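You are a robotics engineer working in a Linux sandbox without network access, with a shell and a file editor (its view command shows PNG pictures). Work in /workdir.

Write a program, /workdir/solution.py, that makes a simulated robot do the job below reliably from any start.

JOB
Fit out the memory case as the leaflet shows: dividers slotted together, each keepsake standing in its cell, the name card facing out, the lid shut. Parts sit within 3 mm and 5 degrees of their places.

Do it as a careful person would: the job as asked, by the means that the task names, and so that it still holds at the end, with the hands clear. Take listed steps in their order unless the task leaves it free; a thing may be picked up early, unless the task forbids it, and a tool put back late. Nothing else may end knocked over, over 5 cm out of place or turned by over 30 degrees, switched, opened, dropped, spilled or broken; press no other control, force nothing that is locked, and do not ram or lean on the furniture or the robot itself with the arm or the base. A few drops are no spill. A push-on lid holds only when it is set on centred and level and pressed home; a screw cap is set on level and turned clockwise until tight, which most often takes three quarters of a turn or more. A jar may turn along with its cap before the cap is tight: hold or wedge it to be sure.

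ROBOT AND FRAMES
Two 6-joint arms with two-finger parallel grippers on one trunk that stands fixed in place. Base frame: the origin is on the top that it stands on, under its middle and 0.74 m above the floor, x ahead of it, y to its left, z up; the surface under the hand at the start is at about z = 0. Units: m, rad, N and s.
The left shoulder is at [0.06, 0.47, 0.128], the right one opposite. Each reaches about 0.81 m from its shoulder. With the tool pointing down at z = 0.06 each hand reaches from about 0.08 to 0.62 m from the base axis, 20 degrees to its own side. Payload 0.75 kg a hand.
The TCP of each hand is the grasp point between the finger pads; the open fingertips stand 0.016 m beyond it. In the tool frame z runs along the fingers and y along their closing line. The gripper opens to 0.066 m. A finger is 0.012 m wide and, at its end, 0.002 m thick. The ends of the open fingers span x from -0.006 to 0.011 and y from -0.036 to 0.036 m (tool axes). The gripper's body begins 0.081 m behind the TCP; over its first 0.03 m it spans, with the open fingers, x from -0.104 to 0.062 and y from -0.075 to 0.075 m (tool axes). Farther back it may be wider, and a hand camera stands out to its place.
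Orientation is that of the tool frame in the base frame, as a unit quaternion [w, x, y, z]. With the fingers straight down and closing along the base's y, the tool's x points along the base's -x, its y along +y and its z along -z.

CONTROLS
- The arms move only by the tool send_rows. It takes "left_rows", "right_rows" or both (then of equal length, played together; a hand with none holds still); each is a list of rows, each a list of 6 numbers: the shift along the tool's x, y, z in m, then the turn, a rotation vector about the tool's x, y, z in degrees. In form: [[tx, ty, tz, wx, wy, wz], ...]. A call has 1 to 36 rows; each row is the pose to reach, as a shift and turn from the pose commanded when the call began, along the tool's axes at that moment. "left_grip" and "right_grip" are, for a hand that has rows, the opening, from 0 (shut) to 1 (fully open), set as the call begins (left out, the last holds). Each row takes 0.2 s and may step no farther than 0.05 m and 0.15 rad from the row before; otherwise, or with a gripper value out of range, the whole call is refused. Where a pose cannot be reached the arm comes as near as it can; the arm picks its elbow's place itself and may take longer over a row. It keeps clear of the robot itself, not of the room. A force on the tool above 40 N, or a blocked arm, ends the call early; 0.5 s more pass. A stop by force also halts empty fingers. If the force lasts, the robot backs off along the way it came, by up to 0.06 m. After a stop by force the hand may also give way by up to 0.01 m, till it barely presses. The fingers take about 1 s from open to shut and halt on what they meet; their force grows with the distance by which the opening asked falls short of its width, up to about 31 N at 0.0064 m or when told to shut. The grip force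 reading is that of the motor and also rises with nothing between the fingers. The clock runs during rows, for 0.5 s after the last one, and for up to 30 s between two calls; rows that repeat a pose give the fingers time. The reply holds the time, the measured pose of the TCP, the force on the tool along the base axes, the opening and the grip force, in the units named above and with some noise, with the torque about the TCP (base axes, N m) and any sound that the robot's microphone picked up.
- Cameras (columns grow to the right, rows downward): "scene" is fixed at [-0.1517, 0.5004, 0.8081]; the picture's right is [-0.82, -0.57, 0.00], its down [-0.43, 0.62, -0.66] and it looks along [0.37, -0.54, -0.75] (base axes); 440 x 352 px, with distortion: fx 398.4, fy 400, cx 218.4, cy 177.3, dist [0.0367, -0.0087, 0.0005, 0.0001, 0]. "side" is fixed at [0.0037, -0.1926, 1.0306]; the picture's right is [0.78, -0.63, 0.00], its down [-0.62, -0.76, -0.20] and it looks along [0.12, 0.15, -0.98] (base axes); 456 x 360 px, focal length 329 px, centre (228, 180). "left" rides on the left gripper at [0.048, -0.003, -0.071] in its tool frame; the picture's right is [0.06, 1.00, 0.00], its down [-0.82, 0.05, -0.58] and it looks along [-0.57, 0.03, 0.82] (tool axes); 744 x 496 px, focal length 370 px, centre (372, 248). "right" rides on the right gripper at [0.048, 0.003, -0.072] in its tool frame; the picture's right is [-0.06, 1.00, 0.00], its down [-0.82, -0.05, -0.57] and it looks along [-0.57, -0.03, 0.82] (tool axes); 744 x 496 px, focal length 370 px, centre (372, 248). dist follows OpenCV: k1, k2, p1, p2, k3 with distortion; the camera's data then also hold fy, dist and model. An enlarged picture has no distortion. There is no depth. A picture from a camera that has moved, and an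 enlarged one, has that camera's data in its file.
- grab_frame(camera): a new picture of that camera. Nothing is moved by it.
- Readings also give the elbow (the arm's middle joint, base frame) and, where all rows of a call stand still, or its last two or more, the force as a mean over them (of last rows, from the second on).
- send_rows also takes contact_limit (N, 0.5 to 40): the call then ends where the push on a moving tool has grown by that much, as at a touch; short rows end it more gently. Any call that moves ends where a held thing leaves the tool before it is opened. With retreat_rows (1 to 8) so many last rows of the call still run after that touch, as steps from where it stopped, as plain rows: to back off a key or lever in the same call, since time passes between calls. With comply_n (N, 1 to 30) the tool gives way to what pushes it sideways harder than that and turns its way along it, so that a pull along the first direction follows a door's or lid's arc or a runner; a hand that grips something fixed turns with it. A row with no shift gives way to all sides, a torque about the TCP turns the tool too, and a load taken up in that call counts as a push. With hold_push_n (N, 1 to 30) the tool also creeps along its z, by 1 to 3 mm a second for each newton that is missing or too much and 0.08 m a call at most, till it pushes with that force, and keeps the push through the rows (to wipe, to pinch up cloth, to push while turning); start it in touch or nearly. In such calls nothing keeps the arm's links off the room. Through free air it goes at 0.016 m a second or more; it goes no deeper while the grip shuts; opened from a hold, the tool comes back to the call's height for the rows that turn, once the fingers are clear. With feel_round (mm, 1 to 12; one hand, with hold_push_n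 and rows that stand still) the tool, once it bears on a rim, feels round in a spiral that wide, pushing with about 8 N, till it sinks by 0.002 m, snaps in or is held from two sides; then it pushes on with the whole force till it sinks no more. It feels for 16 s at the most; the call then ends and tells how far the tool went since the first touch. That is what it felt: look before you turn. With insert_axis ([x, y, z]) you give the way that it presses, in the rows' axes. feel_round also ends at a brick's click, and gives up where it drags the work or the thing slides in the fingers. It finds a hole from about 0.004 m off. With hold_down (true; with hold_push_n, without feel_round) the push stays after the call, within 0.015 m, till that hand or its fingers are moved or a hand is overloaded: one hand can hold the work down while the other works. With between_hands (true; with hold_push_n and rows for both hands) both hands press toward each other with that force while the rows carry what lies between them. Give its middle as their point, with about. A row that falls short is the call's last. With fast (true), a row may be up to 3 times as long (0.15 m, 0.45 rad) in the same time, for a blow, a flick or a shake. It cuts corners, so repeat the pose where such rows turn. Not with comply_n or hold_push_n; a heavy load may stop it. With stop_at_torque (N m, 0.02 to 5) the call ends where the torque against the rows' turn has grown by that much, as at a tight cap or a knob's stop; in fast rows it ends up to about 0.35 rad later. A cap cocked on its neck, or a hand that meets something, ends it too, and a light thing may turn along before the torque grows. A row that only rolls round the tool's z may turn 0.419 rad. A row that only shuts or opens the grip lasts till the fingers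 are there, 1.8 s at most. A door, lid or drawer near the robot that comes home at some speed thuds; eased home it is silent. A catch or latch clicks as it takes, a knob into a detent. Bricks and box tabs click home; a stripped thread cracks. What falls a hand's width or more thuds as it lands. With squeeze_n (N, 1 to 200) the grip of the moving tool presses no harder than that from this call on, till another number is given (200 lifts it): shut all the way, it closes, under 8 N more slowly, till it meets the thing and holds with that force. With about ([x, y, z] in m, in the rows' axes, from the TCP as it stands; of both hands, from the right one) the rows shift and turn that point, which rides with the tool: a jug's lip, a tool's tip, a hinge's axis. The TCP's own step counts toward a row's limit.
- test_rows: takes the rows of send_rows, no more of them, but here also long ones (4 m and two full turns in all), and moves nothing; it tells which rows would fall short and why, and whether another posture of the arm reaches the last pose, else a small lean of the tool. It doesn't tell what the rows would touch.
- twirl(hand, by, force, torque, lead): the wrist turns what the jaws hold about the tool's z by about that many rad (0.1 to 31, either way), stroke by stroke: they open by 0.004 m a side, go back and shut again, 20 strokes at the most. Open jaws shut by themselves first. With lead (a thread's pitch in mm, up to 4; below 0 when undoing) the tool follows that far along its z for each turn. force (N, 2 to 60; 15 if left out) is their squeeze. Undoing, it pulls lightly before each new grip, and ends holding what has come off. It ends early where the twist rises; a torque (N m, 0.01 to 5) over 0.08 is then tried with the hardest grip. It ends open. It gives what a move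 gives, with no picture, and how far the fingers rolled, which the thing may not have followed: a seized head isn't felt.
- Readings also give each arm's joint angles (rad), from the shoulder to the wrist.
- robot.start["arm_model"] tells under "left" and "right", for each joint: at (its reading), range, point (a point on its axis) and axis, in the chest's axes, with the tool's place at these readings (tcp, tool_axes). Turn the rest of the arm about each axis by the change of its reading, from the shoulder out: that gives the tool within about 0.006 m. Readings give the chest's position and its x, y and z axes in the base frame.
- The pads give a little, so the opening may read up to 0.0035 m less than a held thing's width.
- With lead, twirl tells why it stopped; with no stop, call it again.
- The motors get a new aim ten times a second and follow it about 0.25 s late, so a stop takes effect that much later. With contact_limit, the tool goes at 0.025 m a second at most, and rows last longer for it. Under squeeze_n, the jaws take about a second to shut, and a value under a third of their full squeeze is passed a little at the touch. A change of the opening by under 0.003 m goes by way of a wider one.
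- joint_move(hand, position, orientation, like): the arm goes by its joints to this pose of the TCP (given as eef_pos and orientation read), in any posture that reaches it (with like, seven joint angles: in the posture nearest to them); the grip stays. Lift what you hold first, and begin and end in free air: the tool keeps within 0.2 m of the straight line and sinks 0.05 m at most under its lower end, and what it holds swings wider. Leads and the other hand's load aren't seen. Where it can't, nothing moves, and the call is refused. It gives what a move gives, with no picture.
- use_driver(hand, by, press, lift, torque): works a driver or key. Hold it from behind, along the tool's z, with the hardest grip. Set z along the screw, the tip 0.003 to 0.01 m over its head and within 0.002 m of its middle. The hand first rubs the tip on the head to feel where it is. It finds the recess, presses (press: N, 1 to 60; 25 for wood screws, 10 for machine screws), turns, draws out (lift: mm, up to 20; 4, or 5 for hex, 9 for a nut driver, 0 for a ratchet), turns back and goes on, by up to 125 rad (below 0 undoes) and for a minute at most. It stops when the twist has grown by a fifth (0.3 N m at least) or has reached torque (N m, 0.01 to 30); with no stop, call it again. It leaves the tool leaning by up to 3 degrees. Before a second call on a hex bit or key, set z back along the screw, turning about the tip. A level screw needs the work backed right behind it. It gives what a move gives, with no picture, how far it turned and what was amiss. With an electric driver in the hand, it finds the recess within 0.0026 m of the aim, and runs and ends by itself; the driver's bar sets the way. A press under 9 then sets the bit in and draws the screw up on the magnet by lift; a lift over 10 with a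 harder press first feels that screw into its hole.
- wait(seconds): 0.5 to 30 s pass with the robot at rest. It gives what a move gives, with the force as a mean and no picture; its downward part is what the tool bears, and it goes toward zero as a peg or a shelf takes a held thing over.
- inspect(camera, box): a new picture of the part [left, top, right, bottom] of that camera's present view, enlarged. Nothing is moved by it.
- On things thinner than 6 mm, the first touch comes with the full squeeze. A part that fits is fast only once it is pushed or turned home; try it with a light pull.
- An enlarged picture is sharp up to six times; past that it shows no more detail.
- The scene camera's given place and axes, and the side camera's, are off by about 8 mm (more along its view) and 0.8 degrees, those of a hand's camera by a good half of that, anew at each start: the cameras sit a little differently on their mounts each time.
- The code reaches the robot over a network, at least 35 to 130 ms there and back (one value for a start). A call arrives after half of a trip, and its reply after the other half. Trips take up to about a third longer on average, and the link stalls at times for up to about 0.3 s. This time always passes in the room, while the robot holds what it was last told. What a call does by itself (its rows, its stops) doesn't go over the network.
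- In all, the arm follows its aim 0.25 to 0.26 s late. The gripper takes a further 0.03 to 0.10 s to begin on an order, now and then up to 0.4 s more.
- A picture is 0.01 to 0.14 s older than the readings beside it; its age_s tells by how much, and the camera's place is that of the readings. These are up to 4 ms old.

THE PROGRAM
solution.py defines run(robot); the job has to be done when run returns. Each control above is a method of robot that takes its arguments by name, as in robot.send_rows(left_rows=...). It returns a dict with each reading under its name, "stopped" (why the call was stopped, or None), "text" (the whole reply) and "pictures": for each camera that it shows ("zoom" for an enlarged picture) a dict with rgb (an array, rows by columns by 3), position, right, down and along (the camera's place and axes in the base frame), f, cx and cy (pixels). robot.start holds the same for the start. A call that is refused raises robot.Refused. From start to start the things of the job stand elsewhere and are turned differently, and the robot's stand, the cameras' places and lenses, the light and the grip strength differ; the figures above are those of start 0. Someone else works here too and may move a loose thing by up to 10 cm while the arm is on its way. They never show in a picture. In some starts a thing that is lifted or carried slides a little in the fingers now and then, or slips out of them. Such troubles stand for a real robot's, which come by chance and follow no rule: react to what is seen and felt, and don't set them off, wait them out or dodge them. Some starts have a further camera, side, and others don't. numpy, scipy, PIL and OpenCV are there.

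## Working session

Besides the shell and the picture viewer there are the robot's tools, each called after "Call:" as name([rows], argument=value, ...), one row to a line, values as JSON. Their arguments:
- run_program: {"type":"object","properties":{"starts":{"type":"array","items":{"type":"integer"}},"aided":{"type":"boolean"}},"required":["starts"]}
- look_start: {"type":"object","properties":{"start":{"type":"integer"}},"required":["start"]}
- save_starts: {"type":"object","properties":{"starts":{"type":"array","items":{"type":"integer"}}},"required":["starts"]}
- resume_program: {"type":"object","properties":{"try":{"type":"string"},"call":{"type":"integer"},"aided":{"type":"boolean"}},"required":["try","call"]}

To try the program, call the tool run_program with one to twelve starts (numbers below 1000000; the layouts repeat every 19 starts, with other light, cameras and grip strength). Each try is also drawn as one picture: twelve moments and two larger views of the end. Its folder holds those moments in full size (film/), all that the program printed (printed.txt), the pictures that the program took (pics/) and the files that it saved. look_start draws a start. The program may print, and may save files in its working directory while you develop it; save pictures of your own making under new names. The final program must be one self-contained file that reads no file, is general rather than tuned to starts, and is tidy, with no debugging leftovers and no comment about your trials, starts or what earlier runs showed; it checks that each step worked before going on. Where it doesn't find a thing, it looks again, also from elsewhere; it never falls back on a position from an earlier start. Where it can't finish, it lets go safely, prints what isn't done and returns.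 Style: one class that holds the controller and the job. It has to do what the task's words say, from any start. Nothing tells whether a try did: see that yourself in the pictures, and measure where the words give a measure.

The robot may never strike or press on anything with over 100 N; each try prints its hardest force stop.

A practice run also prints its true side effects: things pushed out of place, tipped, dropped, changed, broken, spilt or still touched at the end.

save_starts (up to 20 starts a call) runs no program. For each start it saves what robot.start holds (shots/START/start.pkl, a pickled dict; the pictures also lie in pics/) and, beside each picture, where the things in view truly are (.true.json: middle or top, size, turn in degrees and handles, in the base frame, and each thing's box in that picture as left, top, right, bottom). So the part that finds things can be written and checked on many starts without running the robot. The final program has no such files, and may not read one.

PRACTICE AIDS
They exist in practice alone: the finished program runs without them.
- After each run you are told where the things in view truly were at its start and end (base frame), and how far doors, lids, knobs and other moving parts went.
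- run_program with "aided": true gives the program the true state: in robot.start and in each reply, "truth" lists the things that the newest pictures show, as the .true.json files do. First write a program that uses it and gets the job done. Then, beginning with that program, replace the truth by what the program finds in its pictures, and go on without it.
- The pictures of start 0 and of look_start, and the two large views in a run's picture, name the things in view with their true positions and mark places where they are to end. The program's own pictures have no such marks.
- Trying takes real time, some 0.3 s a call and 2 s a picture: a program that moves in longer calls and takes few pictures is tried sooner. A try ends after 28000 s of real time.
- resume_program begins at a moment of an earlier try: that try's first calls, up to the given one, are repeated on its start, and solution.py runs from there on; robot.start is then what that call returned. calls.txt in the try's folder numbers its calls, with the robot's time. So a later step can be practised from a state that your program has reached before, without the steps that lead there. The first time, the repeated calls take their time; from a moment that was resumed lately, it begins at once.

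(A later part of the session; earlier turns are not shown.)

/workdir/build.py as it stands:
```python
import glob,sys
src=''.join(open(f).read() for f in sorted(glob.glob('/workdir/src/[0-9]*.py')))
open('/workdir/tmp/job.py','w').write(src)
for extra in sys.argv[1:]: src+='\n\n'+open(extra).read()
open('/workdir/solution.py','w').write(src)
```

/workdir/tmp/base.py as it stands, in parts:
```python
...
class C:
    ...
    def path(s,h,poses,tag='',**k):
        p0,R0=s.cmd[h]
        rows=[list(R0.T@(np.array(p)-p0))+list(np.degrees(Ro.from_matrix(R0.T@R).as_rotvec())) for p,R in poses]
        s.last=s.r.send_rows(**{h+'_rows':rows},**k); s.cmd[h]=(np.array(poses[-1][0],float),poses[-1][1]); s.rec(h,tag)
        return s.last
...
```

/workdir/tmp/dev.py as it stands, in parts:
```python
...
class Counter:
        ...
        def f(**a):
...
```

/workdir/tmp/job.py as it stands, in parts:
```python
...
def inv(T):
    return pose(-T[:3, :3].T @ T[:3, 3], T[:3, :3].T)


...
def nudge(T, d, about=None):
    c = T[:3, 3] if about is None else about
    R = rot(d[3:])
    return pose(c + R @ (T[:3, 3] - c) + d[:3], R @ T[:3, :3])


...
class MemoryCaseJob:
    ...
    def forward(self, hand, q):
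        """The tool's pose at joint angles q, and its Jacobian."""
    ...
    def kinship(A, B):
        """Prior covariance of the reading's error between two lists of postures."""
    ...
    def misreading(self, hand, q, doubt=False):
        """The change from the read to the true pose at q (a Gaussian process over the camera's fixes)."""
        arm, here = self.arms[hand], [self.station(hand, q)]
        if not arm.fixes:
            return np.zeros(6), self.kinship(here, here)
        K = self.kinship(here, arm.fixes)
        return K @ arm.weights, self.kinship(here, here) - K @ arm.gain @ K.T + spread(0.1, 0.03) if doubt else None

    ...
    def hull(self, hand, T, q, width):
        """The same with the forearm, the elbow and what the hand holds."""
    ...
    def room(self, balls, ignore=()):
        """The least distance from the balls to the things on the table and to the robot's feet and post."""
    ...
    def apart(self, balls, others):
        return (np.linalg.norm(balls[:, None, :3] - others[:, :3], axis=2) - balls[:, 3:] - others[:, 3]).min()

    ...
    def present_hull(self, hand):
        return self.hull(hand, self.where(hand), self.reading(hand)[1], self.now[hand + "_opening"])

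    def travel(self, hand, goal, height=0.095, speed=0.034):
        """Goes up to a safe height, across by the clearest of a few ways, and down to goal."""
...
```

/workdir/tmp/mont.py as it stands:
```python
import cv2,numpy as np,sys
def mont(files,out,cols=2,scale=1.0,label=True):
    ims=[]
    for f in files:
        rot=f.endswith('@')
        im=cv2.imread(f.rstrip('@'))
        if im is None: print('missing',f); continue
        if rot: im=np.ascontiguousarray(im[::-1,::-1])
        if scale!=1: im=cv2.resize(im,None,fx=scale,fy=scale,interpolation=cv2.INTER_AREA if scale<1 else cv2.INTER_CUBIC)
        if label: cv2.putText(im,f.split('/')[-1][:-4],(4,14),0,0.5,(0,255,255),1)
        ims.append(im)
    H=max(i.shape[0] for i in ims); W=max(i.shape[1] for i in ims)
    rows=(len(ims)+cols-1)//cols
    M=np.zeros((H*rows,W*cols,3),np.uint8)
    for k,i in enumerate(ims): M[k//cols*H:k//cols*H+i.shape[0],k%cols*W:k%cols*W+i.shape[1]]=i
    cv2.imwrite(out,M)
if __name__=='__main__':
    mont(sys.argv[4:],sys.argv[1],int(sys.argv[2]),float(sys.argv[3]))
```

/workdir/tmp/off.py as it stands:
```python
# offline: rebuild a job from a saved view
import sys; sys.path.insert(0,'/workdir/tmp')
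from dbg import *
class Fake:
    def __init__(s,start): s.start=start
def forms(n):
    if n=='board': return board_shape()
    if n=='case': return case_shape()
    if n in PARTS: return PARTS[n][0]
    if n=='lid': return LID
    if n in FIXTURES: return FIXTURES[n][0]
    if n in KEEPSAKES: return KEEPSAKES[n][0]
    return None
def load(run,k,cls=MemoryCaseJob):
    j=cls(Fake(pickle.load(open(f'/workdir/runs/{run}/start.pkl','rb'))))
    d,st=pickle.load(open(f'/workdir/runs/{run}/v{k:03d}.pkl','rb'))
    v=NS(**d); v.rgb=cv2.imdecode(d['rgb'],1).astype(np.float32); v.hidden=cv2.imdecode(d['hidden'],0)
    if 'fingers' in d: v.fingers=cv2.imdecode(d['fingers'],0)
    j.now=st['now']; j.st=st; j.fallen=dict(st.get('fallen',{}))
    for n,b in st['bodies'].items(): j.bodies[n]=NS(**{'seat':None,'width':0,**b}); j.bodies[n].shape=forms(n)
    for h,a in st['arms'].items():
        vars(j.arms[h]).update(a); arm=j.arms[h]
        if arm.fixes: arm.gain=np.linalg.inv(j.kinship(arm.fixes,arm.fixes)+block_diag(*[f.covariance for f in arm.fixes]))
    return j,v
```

Call:
run_program(starts=[101,105], aided=true)

```text
start 101: the program ran to its end; ended at 141 s after 72 calls; force stops 0; side effects: mem long0 is still touched; picture: runs/031_start101/film.png
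truly, at the start (base frame, m): long divider middle [0.185, 0.245, 0.021], turned -90.0 degrees; short divider middle [0.185, -0.245, 0.021], turned -90.0 degrees; long divider middle [0.232, 0.245, 0.021], turned -90.0 degrees; short divider middle [0.232, -0.245, 0.021], turned -90.0 degrees; model lighthouse middle [0.458, -0.087, 0.02], turned 98.0 degrees; little sand jar middle [0.104, -0.289, 0.016], turned 155.0 degrees; sea urchin shell middle [0.323, -0.198, 0.017], turned 173.0 degrees; pocket compass middle [0.457, -0.254, 0.011], turned -86.0 degrees; beach pebble middle [0.138, -0.21, 0.012], turned -131.0 degrees; model buoy middle [0.399, -0.353, 0.021], turned -122.0 degrees; kite string reel middle [0.226, -0.365, 0.019], turned -35.0 degrees; larch cone middle [0.505, -0.355, 0.016], turned -170.0 degrees; green-topped film tub middle [0.342, 0.176, 0.021], turned -14.0 degrees; glazed lid middle [0.42, 0.328, 0.02], turned -14.0 degrees; seaside name card middle [0.285, -0.21, 0.022], turned -90.0 degrees; memory case middle [0.262, -0.015, 0.028], turned -90.0 degrees
truly, at the end (base frame, m): long divider middle [0.309, 0.47, 0.184], turned 0.0 degrees; short divider middle [0.185, -0.245, 0.021], turned -90.0 degrees; long divider middle [0.291, -0.016, 0.026], turned -90.0 degrees; short divider middle [0.232, -0.245, 0.021], turned -90.0 degrees; model lighthouse middle [0.458, -0.087, 0.02], turned 98.0 degrees; little sand jar middle [0.104, -0.289, 0.016], turned 155.0 degrees; sea urchin shell middle [0.323, -0.198, 0.017], turned 173.0 degrees; pocket compass middle [0.457, -0.254, 0.011], turned -86.0 degrees; beach pebble middle [0.138, -0.21, 0.012], turned -131.0 degrees; model buoy middle [0.399, -0.353, 0.021], turned -122.0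 degrees; kite string reel middle [0.226, -0.365, 0.019], turned -35.0 degrees; larch cone middle [0.505, -0.355, 0.016], turned -170.0 degrees; green-topped film tub middle [0.342, 0.176, 0.021], turned -14.0 degrees; glazed lid middle [0.42, 0.328, 0.02], turned -14.0 degrees; seaside name card middle [0.285, -0.21, 0.022], turned -90.0 degrees; folded cream baby top middle [0.403, 0.736, 0.034], turned -89.0 degrees
17))]
far long divider call 22 t 65.0
   sight v14 moved 0.4 [104. 104.] tilt 0 off 267.2  
   sight v15 moved 0.4 [65. 66.] tilt 0 off 266.9  
   grasp left 3.1 of 4.0 32.6 [ 0.03  0.02 -0.35 -0.01  0.07 -0.01] pitch 0 call 33
      change [-0.9  0.2  0.2  0.1  0.1  0.3]       [[0.6, 3.8, 41.5], [-0.1, 3.8, 46.3]] [118. 142.] c 38 v 17
      change [-0.2  0.   0.2 -0.3 -0.  -0.2]       [[1.8, 0.0, 28.3], [2.6, 0.0, 28.1]] [122. 128.] c 44 v 19
      change [ 0.2  0.3 -0.1  0.1 -0.   0.2]       [[0.6, -1.0, 19.3], [0.5, -1.0, 18.3]] [108. 122.] c 49 v 21
      change [ 0.2 -0.4 -0.2 -0.2 -0.  -0.1]       [[0.2, 0.5, -0.4], [0.4, 0.5, -0.2]] [65. 68.] c 52 v 23
       [[-0.0, 0.0, -0.1], [0.1, 0.0, -0.0]] [85. 89.] c 56 v 24
near long divider call 56 t 111.8
   sight v25 moved 0.4 [109. 109.] tilt 0 off 266.9  
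   sight v26 moved 0.9 [116. 117.] tilt 0 off 267.8  
   grasp left 3.1 of 4.0 33.2 [-0.41 -0.14  0.84  0.02 -0.04 -0.07] pitch 0 call 67
   [call 70 ended early: stopped in row 8 (right hand): the arm was blocked; the commanded pose is now the measured one ]
TRAVEL FAILED right the right hand has no clear way moved [ 0.11 -0.2   0.14] v 26 time: 135.0
left_eef_pos: [0.2421, -0.0081, 0.082]
left_orientation: [-0.025, 0.689, 0.724, -0.001]
left_ft_force: [0.3, -1.6, -0.3]
left_ft_torque: [0.02, -0.04, -0.01]
left_opening: 0.0031
left_gras
nt call last):
  File "solution.py", line 2090, in _step3
    try: j.fit_part(name)
         ~~~~~~~~~~^^^^^^
  File "solution.py", line 1725, in fit_part
    self.watch_place(OTHER[hand], name, [self.hull(hand, T, self.posture(hand, T), 0.02) for T in (hover, home)])
    ~~~~~~~~~~~~~~~~^^^^^^^^^^^^^^^^^^^^^^^^^^^^^^^^^^^^^^^^^^^^^^^^^^^^^^^^^^^^^^^^^^^^^^^^^^^^^^^^^^^^^^^^^^^^^
  File "solution.py", line 1695, in watch_place
    self.travel(hand, self.vantage(hand, apply(goal, ends), avoid, goal[:3, 0]))
    ~~~~~~~~~~~^^^^^^^^^^^^^^^^^^^^^^^^^^^^^^^^^^^^^^^^^^^^^^^^^^^^^^^^^^^^^^^^^
  File "solution.py", line 2084, in _travel
    try: return MemoryCaseJob.travel(j,hand,goal,*a,**k)
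                ~~~~~~~~~~~~~~~~~~~~^^^^^^^^^^^^^^^^^^^^
  File "solution.py", line 652, in travel
    raise Trouble(f"the {hand} hand has no clear way")
<run_path>.Trouble: the right hand has no clear way

Stopped: first mishap. Not done: near long divider, left short divider, right short divider, lighthouse, sand jar, shell, compass, pebble, buoy, reel, larch cone, film tub, name card, lid.
calls 72 views 26 robot time 141.2 real 186

start 105: the program ran to its end; ended at 159 s after 101 calls; force stops 0; side effects: none; picture: runs/031_start105/film.png
truly, at the start (base frame, m): long divider middle [0.185, 0.245, 0.021], turned -90.0 degrees; short divider middle [0.185, -0.245, 0.021], turned -90.0 degrees; long divider middle [0.232, 0.245, 0.021], turned -90.0 degrees; short divider middle [0.232, -0.245, 0.021], turned -90.0 degrees; model lighthouse middle [0.432, -0.151, 0.022], turned 27.0 degrees; little sand jar middle [0.343, -0.29, 0.022], turned 25.0 degrees; sea urchin shell middle [0.412, 0.08, 0.017], turned 170.0 degrees; pocket compass middle [0.444, -0.215, 0.013], turned 34.0 degrees; beach pebble middle [0.442, -0.079, 0.016], turned 129.0 degrees; model buoy middle [0.138, -0.251, 0.017], turned -144.0 degrees; kite string reel middle [0.514, -0.317, 0.013], turned 94.0 degrees; larch cone middle [0.065, -0.165, 0.016], turned -109.0 degrees; green-topped film tub middle [0.397, 0.03, 0.021], turned 177.0 degrees; glazed lid middle [0.369, 0.298, 0.021], turned 82.0 degrees; seaside name card middle [0.285, -0.21, 0.022], turned -90.0 degrees; memory case middle [0.262, -0.015, 0.028], turned -90.0 degrees
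truly, at the end (base frame, m): long divider middle [0.24, -0.017, 0.026], turned -90.0 degrees; short divider middle [0.185, -0.245, 0.021], turned -90.0 degrees; long divider middle [0.292, -0.017, 0.026], turned -90.0 degrees; short divider middle [0.232, -0.245, 0.021], turned -90.0 degrees; model lighthouse middle [0.432, -0.151, 0.022], turned 27.0 degrees; little sand jar middle [0.343, -0.29, 0.022], turned 25.0 degrees; sea urchin shell middle [0.412, 0.08, 0.017], turned 170.0 degrees; pocket compass middle [0.444, -0.215, 0.013], turned 34.0 degrees; beach pebble middle [0.442, -0.079, 0.016], turned 129.0 degrees; model buoy middle [0.138, -0.251, 0.017], turned -145.0 degrees; kite string reel middle [0.514, -0.317, 0.013], turned 94.0 degrees; larch cone middle [0.065, -0.165, 0.016], turned -109.0 degrees; green-topped film tub middle [0.397, 0.03, 0.021], turned 177.0 degrees; glazed lid middle [0.369, 0.298, 0.021], turned 82.0 degrees; seaside name card middle [0.285, -0.21, 0.022], turned -90.0 degrees; cream keepsake tray middle [0.402, 0.74, 0.013], turned -90.0 degrees
 spot v4 right  [('lighthouse', ([0.2, 0.1, 0.0], 'tilt', 0)), ('compass', ([-0.7, 0.2, 0.0], 'tilt', 0))]
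   spot v7 right  [('sand jar', ([-0.3, -0.0, 0.0], 'tilt', 0)), ('reel', ([0.2, -0.4, 0.0], 'tilt', 0))]
   spot v8 right  []
   spot v9 right  [('larch cone', ([0.5, 1.1, 0.0], 'tilt', 0))]
   spot v10 left  [('lid', ([-0.2, -0.3, -0.1], 'tilt', 0))]
   spot v11 left  []
   spot v12 left  [('buoy', ([-0.2, 0.9, -0.0], 'tilt', 22))]
far long divider call 19 t 52.9
   sight v13 moved 0.5 [100. 101.] tilt 0 off 267.3  
   sight v14 moved 0.4 [112. 112.] tilt 0 off 267.7  
   grasp left 3.2 of 4.0 33.4 [ 0.2  -0.33  1.31 -0.38 -0.22  0.07] pitch 0 call 27
      change [ 1.3 -1.   1.  -0.  -0.2  0. ]       [[2.6, 2.6, 38.4], [2.2, 2.5, 43.9]] [107. 116.] c 32 v 16
      change [-0.2  0.5  0.1 -1.1 -0.  -0. ]       [[-0.0, -0.1, 30.5], [0.1, -0.2, 28.8]] [134. 146.] c 39 v 18
      change [ 0.2 -0.8 -1.4 -0.1 -0.  -0.1]       [[0.4, -1.0, 18.3], [0.4, -1.0, 17.9]] [112. 141.] c 46 v 20
      change [-0.2 -1.2  1.1 -0.2  0.   0.1]       [[0.5, -1.1, 0.8], [0.5, -1.1, 0.8]] [114. 118.] c 49 v 22
       [[-0.1, -0.7, -0.3], [0.3, -0.7, -0.3]] [ 98. 102.] c 53 v 23
near long divider call 53 t 94.2
   sight v24 moved 0.6 [100. 100.] tilt 0 off 267.1  
   sight v25 moved 0.1 [112. 112.] tilt 0 off 267.1  
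   grasp left 3.2 of 4.0 33.0 [ 0.28  0.62 -0.91  0.04  0.07  0.06] pitch 0 call 64
      change [ 1.3 -1.4  0.9  0.  -0.1  0.1]       [[0.3, 1.7, 42.6], [-0.6, 1.6, 46.6]] [115. 125.] c 69 v 27
      change [-0.1  0.   0.4 -2.2 -0.1 -0.3]       [[-0.1, -1.0, 33.5], [0.9, -1.1, 26.2]] [162. 168.] c 73 v 29
      change [ 0.  -1.1 -1.4 -2.1  0.1  0.3]       [[1.8, -1.3, 24.3], [0.2, -1.4, 16.8]] [143. 151.] c 78 v 31
      change [-0.1 -1.4  1.6 -0.6 -0.  -0.1]       [[0.9, -1.4, 22.8], [0.2, -1.4, 21.2]] [148. 161.] c 85 v 33
      change [ 0.1 -1.3 -0.  -1.9  0.   0.3]       [[0.5, -1.5, 20.7], [-0.6, -1.6, 14.7]] [150. 163.] c 89 v 35
      change [ 0.2 -1.6 -0.2 -0.8 -0.  -0. ]       [[0.7, -1.0, 2.3], [0.3, -1.0, 0.1]] [143. 155.] c 92 v 37
      change [-0.2 -0.8  0.7  0.1 -0.  -0.1]       [[0.7, -0.9, -0.4], [0.2, -0.9, 0.3]] [116. 122.] c 95 v 39
       [[0.2, -0.9, -0.2], [0.4, -0.9, -0.2]] [111. 116.] c 99 v 40
left short divider call 99 t 151.1
Stopped: enough. Not done: left short divider, right short divider, lighthouse, sand jar, shell, compass, pebble, buoy, reel, larch cone, film tub, name card, lid.
calls 101 views 40 robot time 159.2 real 241
```

```bash
cd /workdir && export OMP_NUM_THREADS=1 OPENBLAS_NUM_THREADS=1 && python3 build.py; cat > tmp/t54.py <<'E'
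import sys; sys.path.insert(0,'/workdir/tmp')
from off import *
L=pickle.load(open('/workdir/runs/031_start101/log.pkl','rb'))[1]
for e in L[-6:-1]:
    r=e[3]; print(e[0],e[1],[ (k,len(v)) for k,v in e[2].items() if 'rows' in k],r['time'],r['right_eef_pos'],r['right_joint angles'],r['right_elbow'],r['right_ft_force'],r['right_ft_torque'])
j,v=load('031_start101',26)
st,hand,goal,a,k=pickle.load(open('/workdir/runs/031_start101/travel.pkl','rb'))
j.now=st['now']
for n,b in st['bodies'].items(): j.bodies[n]=NS(**b); j.bodies[n].shape=forms(n)
for h,a in st['arms'].items():
    vars(j.arms[h]).update(a); arm=j.arms[h]; arm.gain=np.linalg.inv(j.kinship(arm.fixes,arm.fixes)+block_diag(*[f.covariance for f in arm.fixes]))
print(j.arms[hand].range.T)
def follow(hand,path,**o):
    other=j.present_hull('left')
    for q in path:
        T=nudge(j.forward(hand,q)[0],j.misreading(hand,q)[0]); b=j.hull(hand,T,q,.066)
        print(q.round(2),(T[:3,3]*1000).round(),round(j.room(b,j.bodies)*1000),round(j.room(b)*1000),round(j.apart(b,other)*1000))
    return True
j.follow=follow; j.travel(hand,goal)
E
python3 tmp/t54.py; python3 tmp/mont.py tmp/m.png 3 0.9 $(ls runs/031_start101/film/*.png | tail -3)
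```

```text
67 send_rows [('left_rows', 1)] 127.9 [0.3142, -0.4308, 0.2013] [0.084, -0.349, 0.0, 2.021, 0.089, 1.447, 0.134] [0.0131, -0.4741, 0.4301] [-2.3, -0.2, -1.5] [-0.03, -0.02, -0.02]
68 send_rows [('left_rows', 3)] 129.2 [0.3143, -0.4308, 0.2014] [0.084, -0.349, 0.0, 2.021, 0.089, 1.447, 0.134] [0.0131, -0.4741, 0.4301] [-2.0, 0.1, -2.5] [-0.02, -0.08, -0.05]
69 send_rows [('left_rows', 14)] 132.7 [0.3144, -0.431, 0.2016] [0.084, -0.349, 0.0, 2.019, 0.089, 1.447, 0.134] [0.0131, -0.4741, 0.4301] [-2.4, 0.2, -1.3] [-0.04, -0.04, -0.05]
70 send_rows [('right_rows', 11)] 135.0 [0.2049, -0.2992, 0.1705] [0.995, -0.592, 0.0, 2.32, -0.154, 1.196, 0.641] [-0.0039, -0.569, 0.41] [-0.8, 1.6, -2.8] [0.09, -0.11, -0.06]
71 send_rows [('left_rows', 17)] 139.3 [0.2061, -0.301, 0.1708] [0.976, -0.592, 0.0, 2.318, -0.141, 1.199, 0.635] [-0.0059, -0.5678, 0.4101] [0.1, 1.7, -2.4] [-0.07, 0.01, -0.07]
[[-3.054 -1.815  0.185 -3.054 -1.833 -3.054]
 [ 3.054  1.222  2.76   3.054  2.199  3.054]]
[ 0.08 -0.35  2.02  0.09  1.45  0.13] [ 310. -451.  199.] 116 111 240
[ 0.18 -0.4   2.07  0.06  1.42  0.18] [ 297. -435.  194.] 105 104 217
[ 0.3  -0.45  2.13  0.03  1.38  0.24] [ 283. -416.  190.] 93 92 193
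[ 0.44 -0.5   2.19 -0.01  1.35  0.32] [ 267. -395.  185.] 83 75 169
[ 0.62 -0.55  2.24 -0.05  1.3   0.42] [ 248. -370.  179.] 73 53 145
[ 0.83 -0.58  2.29 -0.1   1.25  0.54] [ 228. -342.  173.] 67 31 125
[ 1.03 -0.58  2.32 -0.16  1.18  0.66] [ 206. -312.  166.] 64 16 106
[ 1.21 -0.57  2.35 -0.21  1.11  0.76] [ 184. -284.  160.] 65 11 100
[ 1.35 -0.54  2.36 -0.25  1.03  0.83] [ 164. -257.  154.] 65 15 87
[ 1.44 -0.5   2.37 -0.28  0.96  0.86] [ 145. -235.  148.] 56 23 81
[ 1.51 -0.47  2.37 -0.3   0.88  0.87] [ 129. -215.  144.] 65 32 81
[ 1.56 -0.43  2.37 -0.31  0.81  0.86] [ 114. -197.  139.] 76 43 83
```

View /workdir/tmp/m.png

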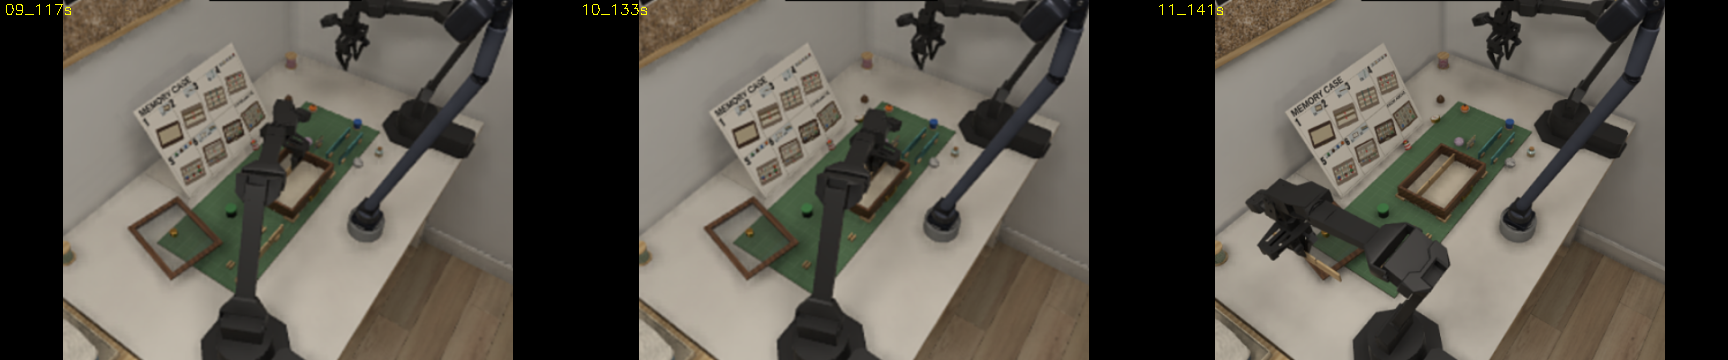

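```bash
cd /workdir; ls; wc -l src/*.py solution.py; cmp solution.py tmp/final_v2.py && echo same; cat src/30_arms.py
```

```text
build.py
pics
runs
shots
solution.py
src
start0
tmp
   109 src/10_head.py
   228 src/20_models.py
   364 src/30_arms.py
   375 src/40_vision.py
   335 src/45_things.py
    93 src/47_take.py
   226 src/50_parts.py
   112 src/60_keepsakes.py
    60 src/70_lid.py
    49 src/80_job.py
     2 src/90_tail.py
  1953 solution.py
  3906 total
same
class MemoryCaseJob:
    """The controller and the job."""

    def __init__(self, robot):
        self.robot = robot
        self.now = robot.start
        self.random = np.random.default_rng(0)
        self.arms = {hand: self.make_arm(hand) for hand in HANDS}
        self.bodies = {}
        self.fallen = {}  # the last known pose of each thing that may now lie any way up
        self.knocks = 0

    # ------------------------------------------------------------ kinematics

    def make_arm(self, hand):
        start, joints = self.robot.start, [0, 1, 3, 4, 5, 6]
        model, chest = start["arm_model"][hand], np.array(start["chest position"])
        axis = np.array(model["axis"])[joints]
        tcp = pose(model["tcp"] + chest, Rotation.from_matrix(np.transpose(model["tool_axes"])).as_matrix())
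        limits = np.array(model["range"])[joints]
        limits[2] = limits[2, 0] + 0.15, min(limits[2, 1], 2.76)  # the elbow stays off straight and off fully folded
        return NS(zero=np.array(model["at"])[joints], range=limits, joints=joints,
                  point=np.array(model["point"])[joints] + chest, axis=axis / np.linalg.norm(axis, axis=1)[:, None],
                  tcp=tcp, aim=tcp, grip=1.0, fixes=[], gain=None, held=None, mount=MOUNT[hand], tint=np.zeros(3, np.float32),
                  sag=np.array([0, -7, 2, 0, 0, 0]) * 1e-3, stick=np.array([5, 11, 6, 1.5, 1.5, 3.5]) * 1e-3,
                  given_mount=inv(tcp) @ self.make_view(hand, start["pictures"][hand]).given)

    def forward(self, hand, q):
        """The tool's pose at joint angles q, and its Jacobian."""
        arm, R, p = self.arms[hand], np.eye(3), np.zeros(3)
        axes, points = np.zeros((6, 3)), np.zeros((6, 3))
        for i in range(6):
            axes[i], points[i] = R @ arm.axis[i], R @ arm.point[i] + p
            R = R @ rot(arm.axis[i] * (q[i] - arm.zero[i]))
            p = points[i] - R @ arm.point[i]
        T = pose(p, R) @ arm.tcp
        return T, np.vstack([np.cross(axes, T[:3, 3] - points).T, axes.T])

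    def inverse(self, hand, T, q):
        """Joint angles near q that give the pose T, or None."""
        q = np.array(q, float)
        for _ in range(20):
            reached, J = self.forward(hand, q)
            error = delta(T, reached)
            if np.abs(error).max() < 1e-5:
                q[5] = np.angle(np.exp(1j * q[5]))
                return q
            step = np.linalg.solve(J.T @ J + 1e-5 * np.eye(6), J.T @ error)
            q += step * min(1, 0.6 / np.abs(step[:5]).max())
        return None

    def joints_for(self, hand, goal):
        """The joint angles that the motors read when the tool truly is at goal, or None."""
        arm = self.arms[hand]
        wrist, shoulder = apply(goal @ inv(arm.tcp), arm.point[4]), arm.point[1]
        if np.linalg.norm(wrist - shoulder) > 0.63:
            return None
        swing = np.angle(complex(*(wrist - shoulder)[:2]) / complex(*(arm.point[4] - shoulder)[:2]))
        q = np.array([arm.zero[0] + arm.axis[0, 2] * swing, 0.3, 1.3, 0, 1.55, 0])
        reached, J = self.forward(hand, q)
        q[5] = delta(goal, reached)[3:] @ J[3:, 5]
        q = self.inverse(hand, pose(0.06 * (shoulder - wrist)) @ goal, q)
        for _ in range(2):
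            q = None if q is None else self.inverse(hand, nudge(goal, -self.misreading(hand, q)[0]), q)
        return q

    def posture(self, hand, goal):
        """The same, if they leave room for corrections."""
        q = self.joints_for(hand, goal)
        low, high = self.arms[hand].range.T + [[0.1, 0.04, 0.25, 1.5, 2.03, 0.1], [-0.1, -0.04, -0.07, -1.5, -0.06, -0.1]]
        return q if q is not None and ((low < q) & (q < high)).all() else None

    def within_reach(self, hand, T):
        """The pose T, drawn in towards the shoulder or out from it as far as the arm needs."""
        out = rot([0, 0, self.bearing(hand, T[:3, 3]) * DEG])[:, 0] * MM
        options = (pose(out * shift) @ T for shift in (0, -3, -6, -11, -20, 20, -40, 40, -70, 70))
        return next((P for P in options if self.posture(hand, P) is not None), T)

    def reading(self, hand):
        """The tool's pose and the joint angles as the motors read them."""
        w, x, y, z = self.now[hand + "_orientation"]
        T = pose(self.now[hand + "_eef_pos"], Rotation.from_quat([x, y, z, w]).as_matrix())
        q = np.array(self.now[hand + "_joint angles"])[self.arms[hand].joints]
        reached, J = self.forward(hand, q)
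        A = J / np.repeat([0.1 * MM, 0.0006], 3)[:, None]
        b = delta(T, reached) / np.repeat([0.1 * MM, 0.0006], 3)
        q = q + np.linalg.solve(A.T @ A + np.eye(6) / 0.0006 ** 2, A.T @ b)
        return self.forward(hand, q)[0], q

    # ------------------------------------------------------------ true pose against read pose

    @staticmethod
    def kinship(A, B):
        """Prior covariance of the reading's error between two lists of postures."""
        apart = (((np.array([a.q for a in A])[:, None] - [b.q for b in B]) * [0.6, 1, 1, 1, 1, 0.15]) ** 2).sum(2)
        joint = (np.array([15, 30, 30, 20, 30, 20]) ** 2
                 + np.array([3, 12, 12, 6, 10, 3]) ** 2 * np.exp(-apart / 2 / 1.0 ** 2)[..., None]
                 + np.array([0.7, 1, 1, 1.5, 1.5, 1.5]) ** 2 * np.exp(-np.sqrt(apart) / 0.15)[..., None]) * 1e-6
        K = np.einsum("aik,abk,bjk->aibj", [a.J for a in A], joint, [b.J for b in B], optimize=True)
        K += np.einsum("aik,kl,bjl->aibj", [a.base for a in A], spread(15, 1.2), [b.base for b in B], optimize=True)
        return K.reshape(6 * len(A), 6 * len(B))

    def station(self, hand, q):
        T, J = self.forward(hand, q)
        return NS(q=q, J=J, base=lever(T[:3, 3] - self.arms[hand].point[0]))

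    def misreading(self, hand, q, doubt=False):
        """The change from the read to the true pose at q (a Gaussian process over the camera's fixes)."""
        arm, here = self.arms[hand], [self.station(hand, q)]
        if not arm.fixes:
            return np.zeros(6), self.kinship(here, here)
        K = self.kinship(here, arm.fixes)
        return K @ arm.weights, self.kinship(here, here) - K @ arm.gain @ K.T + spread(0.1, 0.03) if doubt else None

    def learn(self, hand, q, error, covariance):
        arm, fix = self.arms[hand], self.station(hand, q)
        fix.error, fix.covariance = error, covariance + spread(0.1, 0.03)
        arm.fixes = [f for f in arm.fixes if np.abs(f.q - q).max() > 0.01][-90:] + [fix]
        arm.gain = np.linalg.inv(self.kinship(arm.fixes, arm.fixes) + block_diag(*[f.covariance for f in arm.fixes]))
        arm.weights = arm.gain @ np.concatenate([f.error for f in arm.fixes])

    def where(self, hand):
        """The tool's true pose."""
        T, q = self.reading(hand)
        return nudge(T, self.misreading(hand, q)[0])

    # ------------------------------------------------------------ motion

    def play(self, hand, aims, **options):
        """Runs commanded poses, one a row. False if the arm stopped short."""
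        arm = self.arms[hand]
        for first in range(0, len(aims), 36):
            steps = [delta(inv(arm.aim) @ T, np.eye(4)) for T in aims[first:first + 36]]
            rows = [np.r_[d[:3], d[3:] / DEG].tolist() for d in steps]
            self.now = self.robot.send_rows(**{hand + "_rows": rows}, **options)
            self.knocks += "force on the tool" in (self.now["stopped"] or "")
            short = bool(self.now["stopped"]) or "out of reach" in self.now["text"]
            arm.aim = self.reading(hand)[0] if short else aims[first:first + 36][-1]
            for holder in (h for h in HANDS if self.arms[h].held):
                self.check_hold(holder)
            if short:
                return False
        return True

    def check_hold(self, hand):
        """Takes the held thing along in the model, or gives it up if it has left the fingers."""
        arm, body = self.arms[hand], self.bodies[self.arms[hand].held]
        body.T = self.where(hand) @ body.grasp
        if "left the tool" in (self.now["stopped"] or "") or self.now[hand + "_opening"] < 0.4 * body.width:
            name, arm.held = arm.held, None
            self.lose(name)
            raise Trouble(f"the {name} slipped out of the fingers")

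    def take_hold(self, hand, name, hold, width):
        """Shuts the fingers on a thing that is about that wide, which centres it between them."""
        body = self.bodies[name]
        found = self.set_grip(hand, 0, squeeze_n=15 if name in KEEPSAKES else 200)
        if not max(width - 7 * MM, 0.15 * width) < found < width + 4 * MM:
            if not self.arms[OTHER[hand]].held:
                self.lose(name)
            raise Trouble(f"the {name} is not between the fingers")
        body.grasp = inv(self.where(hand)) @ body.T
        body.grasp[1, 3] -= apply(body.grasp, hold[:3, 3])[1]
        body.width, body.sure, body.seat = found, False, None
        self.arms[hand].held, self.arms[OTHER[hand]].held = name, None

    def release(self, hand, width, away=(0, 0, 0.05)):
        """Opens to the given width, moves clear and opens fully. Fingers that open against something ease off first."""
        self.arms[hand].held, loose = None, self.now[hand + "_opening"] + 2.5 * MM
        reached = self.set_grip(hand, width, squeeze_n=200)
        if reached < width - 1 * MM:
            self.set_grip(hand, max(reached - 2.2 * MM, loose))
        self.move(hand, self.within_reach(hand, pose(away) @ self.where(hand)), speed=0.012, free=False)
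        self.set_grip(hand, FULL_OPEN)
        self.bodies["case"].doubt = self.case_play()

    def route(self, hand, goals, speed):
        """Joint angles along straight lines through true poses, easing in and out; speed is in m a row."""
        a, qa = self.reading(hand)
        path = [qa]
        for goal in goals:
            qb = self.joints_for(hand, goal)
            if qb is None:
                raise Trouble(f"the {hand} hand cannot reach there")
            b = self.forward(hand, qb)[0]
            count = int(max(np.linalg.norm(b[:3, 3] - a[:3, 3]) / speed, np.abs(qb - qa)[[0, 5]].max() / 0.16,
                            np.linalg.norm(delta(b, a)[3:]) / 0.1)) + 1
            share = np.arange(1, count + 1) / count
            for s in share - 0.25 * np.sin(2 * np.pi * share) / (2 * np.pi):
                between = pose(a[:3, 3] + s * (b[:3, 3] - a[:3, 3]), self.forward(hand, qa + s * (qb - qa))[0][:3, :3])
                q = self.inverse(hand, between, path[-1])
                path.append(qa + s * (qb - qa) if q is None else q)
            a, qa = b, qb

    def follow(self, hand, path, free=True, **options):
        """Leads the joints along a path, aiming ahead of each by its friction; in free air, learns that friction."""
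        arm, aims = self.arms[hand], []
        way = np.clip(np.diff(path, axis=0) / 0.0015, -1, 1)
        lead = path[1:] + arm.sag + way * arm.stick
        for q in lead:
            last = aims[-1] if aims else arm.aim
            d = delta(self.forward(hand, q)[0], last)
            count = int(max(np.linalg.norm(d[:3]) / 0.049, np.linalg.norm(d[3:]) / 0.148)) + 1
            aims += [nudge(last, d * (i + 1) / count) for i in range(count)]
        done = self.play(hand, aims, **options)
        if done and free:
            miss = np.clip(path[-1] - self.reading(hand)[1], -0.012, 0.012)
            arm.sag = arm.sag + (0.45 if len(path) > 3 else 0.25) * miss
            arm.stick = np.clip(arm.stick + 0.12 * way[-1] * miss, 0.0005, 0.02)
        return done

    def move(self, hand, *goals, speed=0.034, **options):
        return self.follow(hand, self.route(hand, goals, speed), **options)

    def settle(self, hand, goal, within=0.7 * MM, tries=5, free=True):
        """Corrects in small steps until the tool is at goal."""
        for _ in range(tries):
            error = delta(goal, self.where(hand)) * [1, 1, 0.35, 0.04, 0.04, 0.04]
            if np.linalg.norm(error) < within or not self.move(hand, goal, free=free):
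                break

    def set_grip(self, hand, width, **options):
        arm = self.arms[hand]
        arm.grip = float(np.clip(width / FULL_OPEN, 0, 1))
        self.play(hand, [arm.aim], **{hand + "_grip": arm.grip}, **options)
        return self.now[hand + "_opening"]

    # ------------------------------------------------------------ keeping clear

    @staticmethod
    def gripper_hull(T, width):
        """Balls (x, y, z, radius) that stand for the fingers and the gripper."""
        balls = np.vstack([(FINGER_HULL + [0, width / 2, 0, 0]) * [1, s, 1, 1] for s in SIGNS] + [GRIPPER_HULL])
        return np.c_[apply(T, balls[:, :3]), balls[:, 3]]

    def hull(self, hand, T, q, width):
        """The same with the forearm, the elbow and what the hand holds."""
        arm = self.arms[hand]
        elbow = arm.point[2]
        for i in (1, 0):
            elbow = rot(arm.axis[i] * (q[i] - arm.zero[i])) @ (elbow - arm.point[i]) + arm.point[i]
        forearm = np.linspace(apply(T, [0, 0, -0.2]), elbow, 7)
        return np.vstack([self.gripper_hull(T, width), np.c_[forearm, [0.045] * 6 + [0.085]], self.load_hull(hand, T)])

    def load_hull(self, hand, T):
        if not self.arms[hand].held:
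            return np.zeros((0, 4))
        body = self.bodies[self.arms[hand].held]
        points = body.shape.rough.points[::len(body.shape.rough.points) // 120]
        return np.c_[apply(T @ body.grasp, points), np.full(len(points), MM)]

    def room(self, balls, ignore=()):
        """The least distance from the balls to the things on the table and to the robot's feet and post."""
        P, radius = balls[:, :3], balls[:, 3]

        def to_drum(Q, centre, r, top):
            return np.maximum(np.linalg.norm(Q[:, :2] - centre, axis=1) - r, Q[:, 2] - top)
        gaps = [to_drum(P, 0, 0.053, 0.09), to_drum(P, np.outer(P[:, 2] - 0.07, [-0.3, 0]), 0.035, 1)]
        gaps += [to_drum(P, arm.point[0, :2], 0.112, 0.13) for arm in self.arms.values()]
        for name, body in self.bodies.items():
            s, Q = body.shape, apply(inv(body.T), P)
            if name in ignore:
                continue
            if s.radius:
                gaps.append(np.maximum(to_drum(Q, 0, s.radius, s.height), -Q[:, 2]))
            else:
                out = np.abs(Q[:, None] - (s.lo + s.hi) / 2) - (s.hi - s.lo) / 2
                gaps.append((np.linalg.norm(np.maximum(out, 0), axis=2) + np.minimum(out.max(2), 0)).min(1))
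        return (np.min(gaps, 0) - radius).min()

    def apart(self, balls, others):
        return (np.linalg.norm(balls[:, None, :3] - others[:, :3], axis=2) - balls[:, 3:] - others[:, 3]).min()

    def strain(self, hand, poses, width=None, ignore=()):
        """How far the wrist rolls at these poses; infinite if one is out of reach or, with the fingers that wide, has no room."""
        rolls = []
        for T in poses:
            q = self.posture(hand, T)
            if q is None or width and self.room(self.hull(hand, T, q, width), ignore) < 0:
                return np.inf
            rolls.append(abs(q[5]))
        return max(rolls)

    def present_hull(self, hand):
        return self.hull(hand, self.where(hand), self.reading(hand)[1], self.now[hand + "_opening"])

    def travel(self, hand, goal, height=0.095, speed=0.034):
        """Goes up to a safe height, across by the clearest of a few ways, and down to goal."""
        arm, here = self.arms[hand], self.where(hand)
        other, width = self.present_hull(OTHER[hand]), self.now[hand + "_opening"]
        first, last = ([self.within_reach(hand, raised(T, height - T[2, 3]))] * int(T[2, 3] < height - 0.004) for T in (here, goal))
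        if above(goal, here):
            first = last = []
        half = self.forward(hand, self.route(hand, first + (last + [goal])[:1], 1)[[0, -1]].mean(0))[0]
        middle = (([here] + first)[-1] + (last + [goal])[0])[:3, 3] / 2
        front = np.r_[self.bodies["board"].T[0, 3], middle[1:]]
        best = None
        for via in (None, half[:3, 3], front, front + [0, 0, 0.06], front + [0.07, 0, 0.03], middle + [0, 0, 0.1], front + [-0.06, 0, 0.1]):
            try:
                path = self.route(hand, first + ([] if via is None else [self.within_reach(hand, pose(via, half[:3, :3]))]) + last + [goal], speed)
            except Trouble:
                continue
            gap = 0.02 if ((path[1:] > arm.range[:, 0]) & (path[1:] < arm.range[:, 1])).all() else -1
            for q in path[1:-1]:
                T = nudge(self.forward(hand, q)[0], self.misreading(hand, q)[0])
                if not above(T, here) and not above(T, goal):
                    balls = self.hull(hand, T, q, width)
                    gap = min(gap, self.room(balls, [arm.held]), self.apart(balls, other) - 0.01)
            if best is None or gap > best[0] + 0.002:
                best = gap, path
            if gap > 0.008:
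                break
        if best is None or best[0] < -0.008 or not self.follow(hand, best[1]):
            raise Trouble(f"the {hand} hand has no clear way")

    def parking(self, hand):
        """The hand's place aside, in front of its own shoulder."""
        return tool(self.arms[hand].point[0] * [1, 0.96, 0] + [0.25, 0, 0.2], 0)

    def is_parked(self, hand):
        return np.linalg.norm(np.array(self.now[hand + "_eef_pos"]) - self.parking(hand)[:3, 3]) < 0.05

    def park(self, hand):
        if not self.is_parked(hand):
            self.travel(hand, self.parking(hand))

    def viewpoint(self, hand, target, bearing, distance, height, rise=8):
        """The tool pose from which the camera sees target that many degrees beyond its picture's middle."""
        T = tool((0, 0, 0), bearing, np.arctan2(distance, height) / DEG - 35 - rise)
        camera = target + [-distance * np.cos(bearing * DEG), -distance * np.sin(bearing * DEG), height]
        return pose(camera - apply(T, self.arms[hand].mount[:3, 3]), T[:3, :3])

    def bearing(self, hand, point):
        """The direction from the hand's shoulder to a point, in degrees."""
        return np.angle(complex(*(point[:2] - self.arms[hand].point[0, :2])), deg=True)

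    def vantage(self, hand, points, avoid, face=(0, 0, 0)):
        """A pose from which this hand sees the points between its fingers while the other hand fills the hulls in avoid.

        It looks as squarely as it can onto a face with the given normal.
        """
        view = self.make_view(hand, self.robot.start["pictures"][hand])
        blocked = cv2.dilate(self.finger_pixels(view, FULL_OPEN), np.ones((31, 31), np.uint8))
        target, options = points.mean(0), []
        natural = self.bearing(hand, target) * 0.8
        for bearing in natural + np.arange(-50, 51, 10):
            for distance in np.arange(0.18, 0.4, 0.02):
                for height in (0.12, 0.15, 0.19, 0.23):
                    sight = np.array([distance * np.cos(bearing * DEG), distance * np.sin(bearing * DEG), -height])
                    length = np.linalg.norm(sight)
                    cost = length + abs(bearing - natural) / 700 - 0.4 * min(abs(sight @ face) / length, 0.65)
                    options.append((cost, bearing, distance, height))
        for _, bearing, distance, height in sorted(options):
            T = self.viewpoint(hand, target, bearing, distance, height, rise=4)
            if self.read_at(blocked, self.project(view, points, T @ self.arms[hand].mount)[0][None], 1).any():
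                continue
            q = self.posture(hand, T)
            if q is not None:
                balls = self.hull(hand, T, q, FULL_OPEN)
                if self.room(balls) > 0.015 and self.apart(balls, np.vstack(avoid)) > 0.035:
                    return T
        raise Trouble(f"the {hand} hand finds no place to watch from")
```

```bash
cd /workdir; cat runs/030_start102/printed.txt; echo ------; cat runs/030_start6003/printed.txt; echo -----; cat runs/030_start101/printed.txt; echo; echo ----; cat runs/030_start105/printed.txt; ls runs/030_start102 runs/030_start102/pics | head -150
```

```text
Mishap: the reel cannot be taken.
Mishap: the reel cannot be taken.
Mishap: the reel cannot be taken.
Mishap: the reel cannot be taken.
Mishap: the reel cannot be taken.
Mishap: the reel cannot be taken.
Stopped: too many mishaps with the reel. Not done: reel, larch cone, film tub, name card, lid.
------
Mishap: the right hand has no clear way.
Mishap: the right hand has no clear way.
Mishap: the right hand has no clear way.
Mishap: the right hand has no clear way.
Mishap: the right hand has no clear way.
Mishap: the right hand has no clear way.
Stopped: too many mishaps with the lid. Not done: sand jar, pebble, lid.
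-----
Mishap: the right hand has no clear way.
Mishap: the right hand has no clear way.
Mishap: the near long divider is not between the fingers.
Mishap: the near long divider is not between the fingers.
Mishap: the near long divider cannot be taken.
Mishap: the near long divider is not between the fingers.
Stopped: too many mishaps with the near long divider. Not done: near long divider, left short divider, right short divider, lighthouse, sand jar, shell, compass, pebble, buoy, reel, larch cone, film tub, name card, lid.

----
Mishap: the left hand cannot reach there.
Mishap: the far long divider is not seen in the hand.
Mishap: the far long divider is not between the fingers.
Mishap: the far long divider is not between the fingers.
Mishap: the far long divider is not between the fingers.
runs/030_start102:
calls.txt
film
film.png
pics
printed.txt
solution.py

runs/030_start102/pics:
000_left.json
000_left.png
000_right.json
000_right.png
000_scene.json
000_scene.png
000_side.json
000_side.png
002_left.json
002_left.png
006_right.json
006_right.png
010_right.json
010_right.png
013_right.json
013_right.png
015_right.json
015_right.png
018_right.json
018_right.png
022_left.json
022_left.png
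025_left.json
025_left.png
037_left.json
037_left.png
038_zoom.json
038_zoom.png
042_left.json
042_left.png
043_zoom.json
043_zoom.png
049_left.json
049_left.png
050_zoom.json
050_zoom.png
053_left.json
053_left.png
054_zoom.json
054_zoom.png
059_zoom.json
059_zoom.png
063_left.json
063_left.png
065_left.json
065_left.png
075_left.json
075_left.png
076_zoom.json
076_zoom.png
080_left.json
080_left.png
081_zoom.json
081_zoom.png
087_left.json
087_left.png
088_zoom.json
088_zoom.png
090_left.json
090_left.png
091_zoom.json
091_zoom.png
093_left.json
093_left.png
094_zoom.json
094_zoom.png
099_zoom.json
099_zoom.png
103_right.json
103_right.png
105_right.json
105_right.png
114_right.json
114_right.png
115_zoom.json
115_zoom.png
121_right.json
121_right.png
122_zoom.json
122_zoom.png
128_right.json
128_right.png
129_zoom.json
129_zoom.png
131_right.json
131_right.png
133_zoom.json
133_zoom.png
137_zoom.json
137_zoom.png
141_right.json
141_right.png
143_right.json
143_right.png
151_right.json
151_right.png
152_zoom.json
152_zoom.png
157_right.json
157_right.png
158_zoom.json
158_zoom.png
162_right.json
162_right.png
163_zoom.json
163_zoom.png
166_right.json
166_right.png
167_zoom.json
167_zoom.png
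171_zoom.json
171_zoom.png
175_right.json
175_right.png
179_right.json
179_right.png
189_right.json
189_right.png
204_right.json
204_right.png
207_right.json
207_right.png
209_right.json
209_right.png
217_right.json
217_right.png
225_right.json
225_right.png
227_right.json
227_right.png
229_right.json
229_right.png
236_right.json
236_right.png
246_right.json
246_right.png
248_right.json
248_right.png
250_right.json
250_right.png
260_right.json
```

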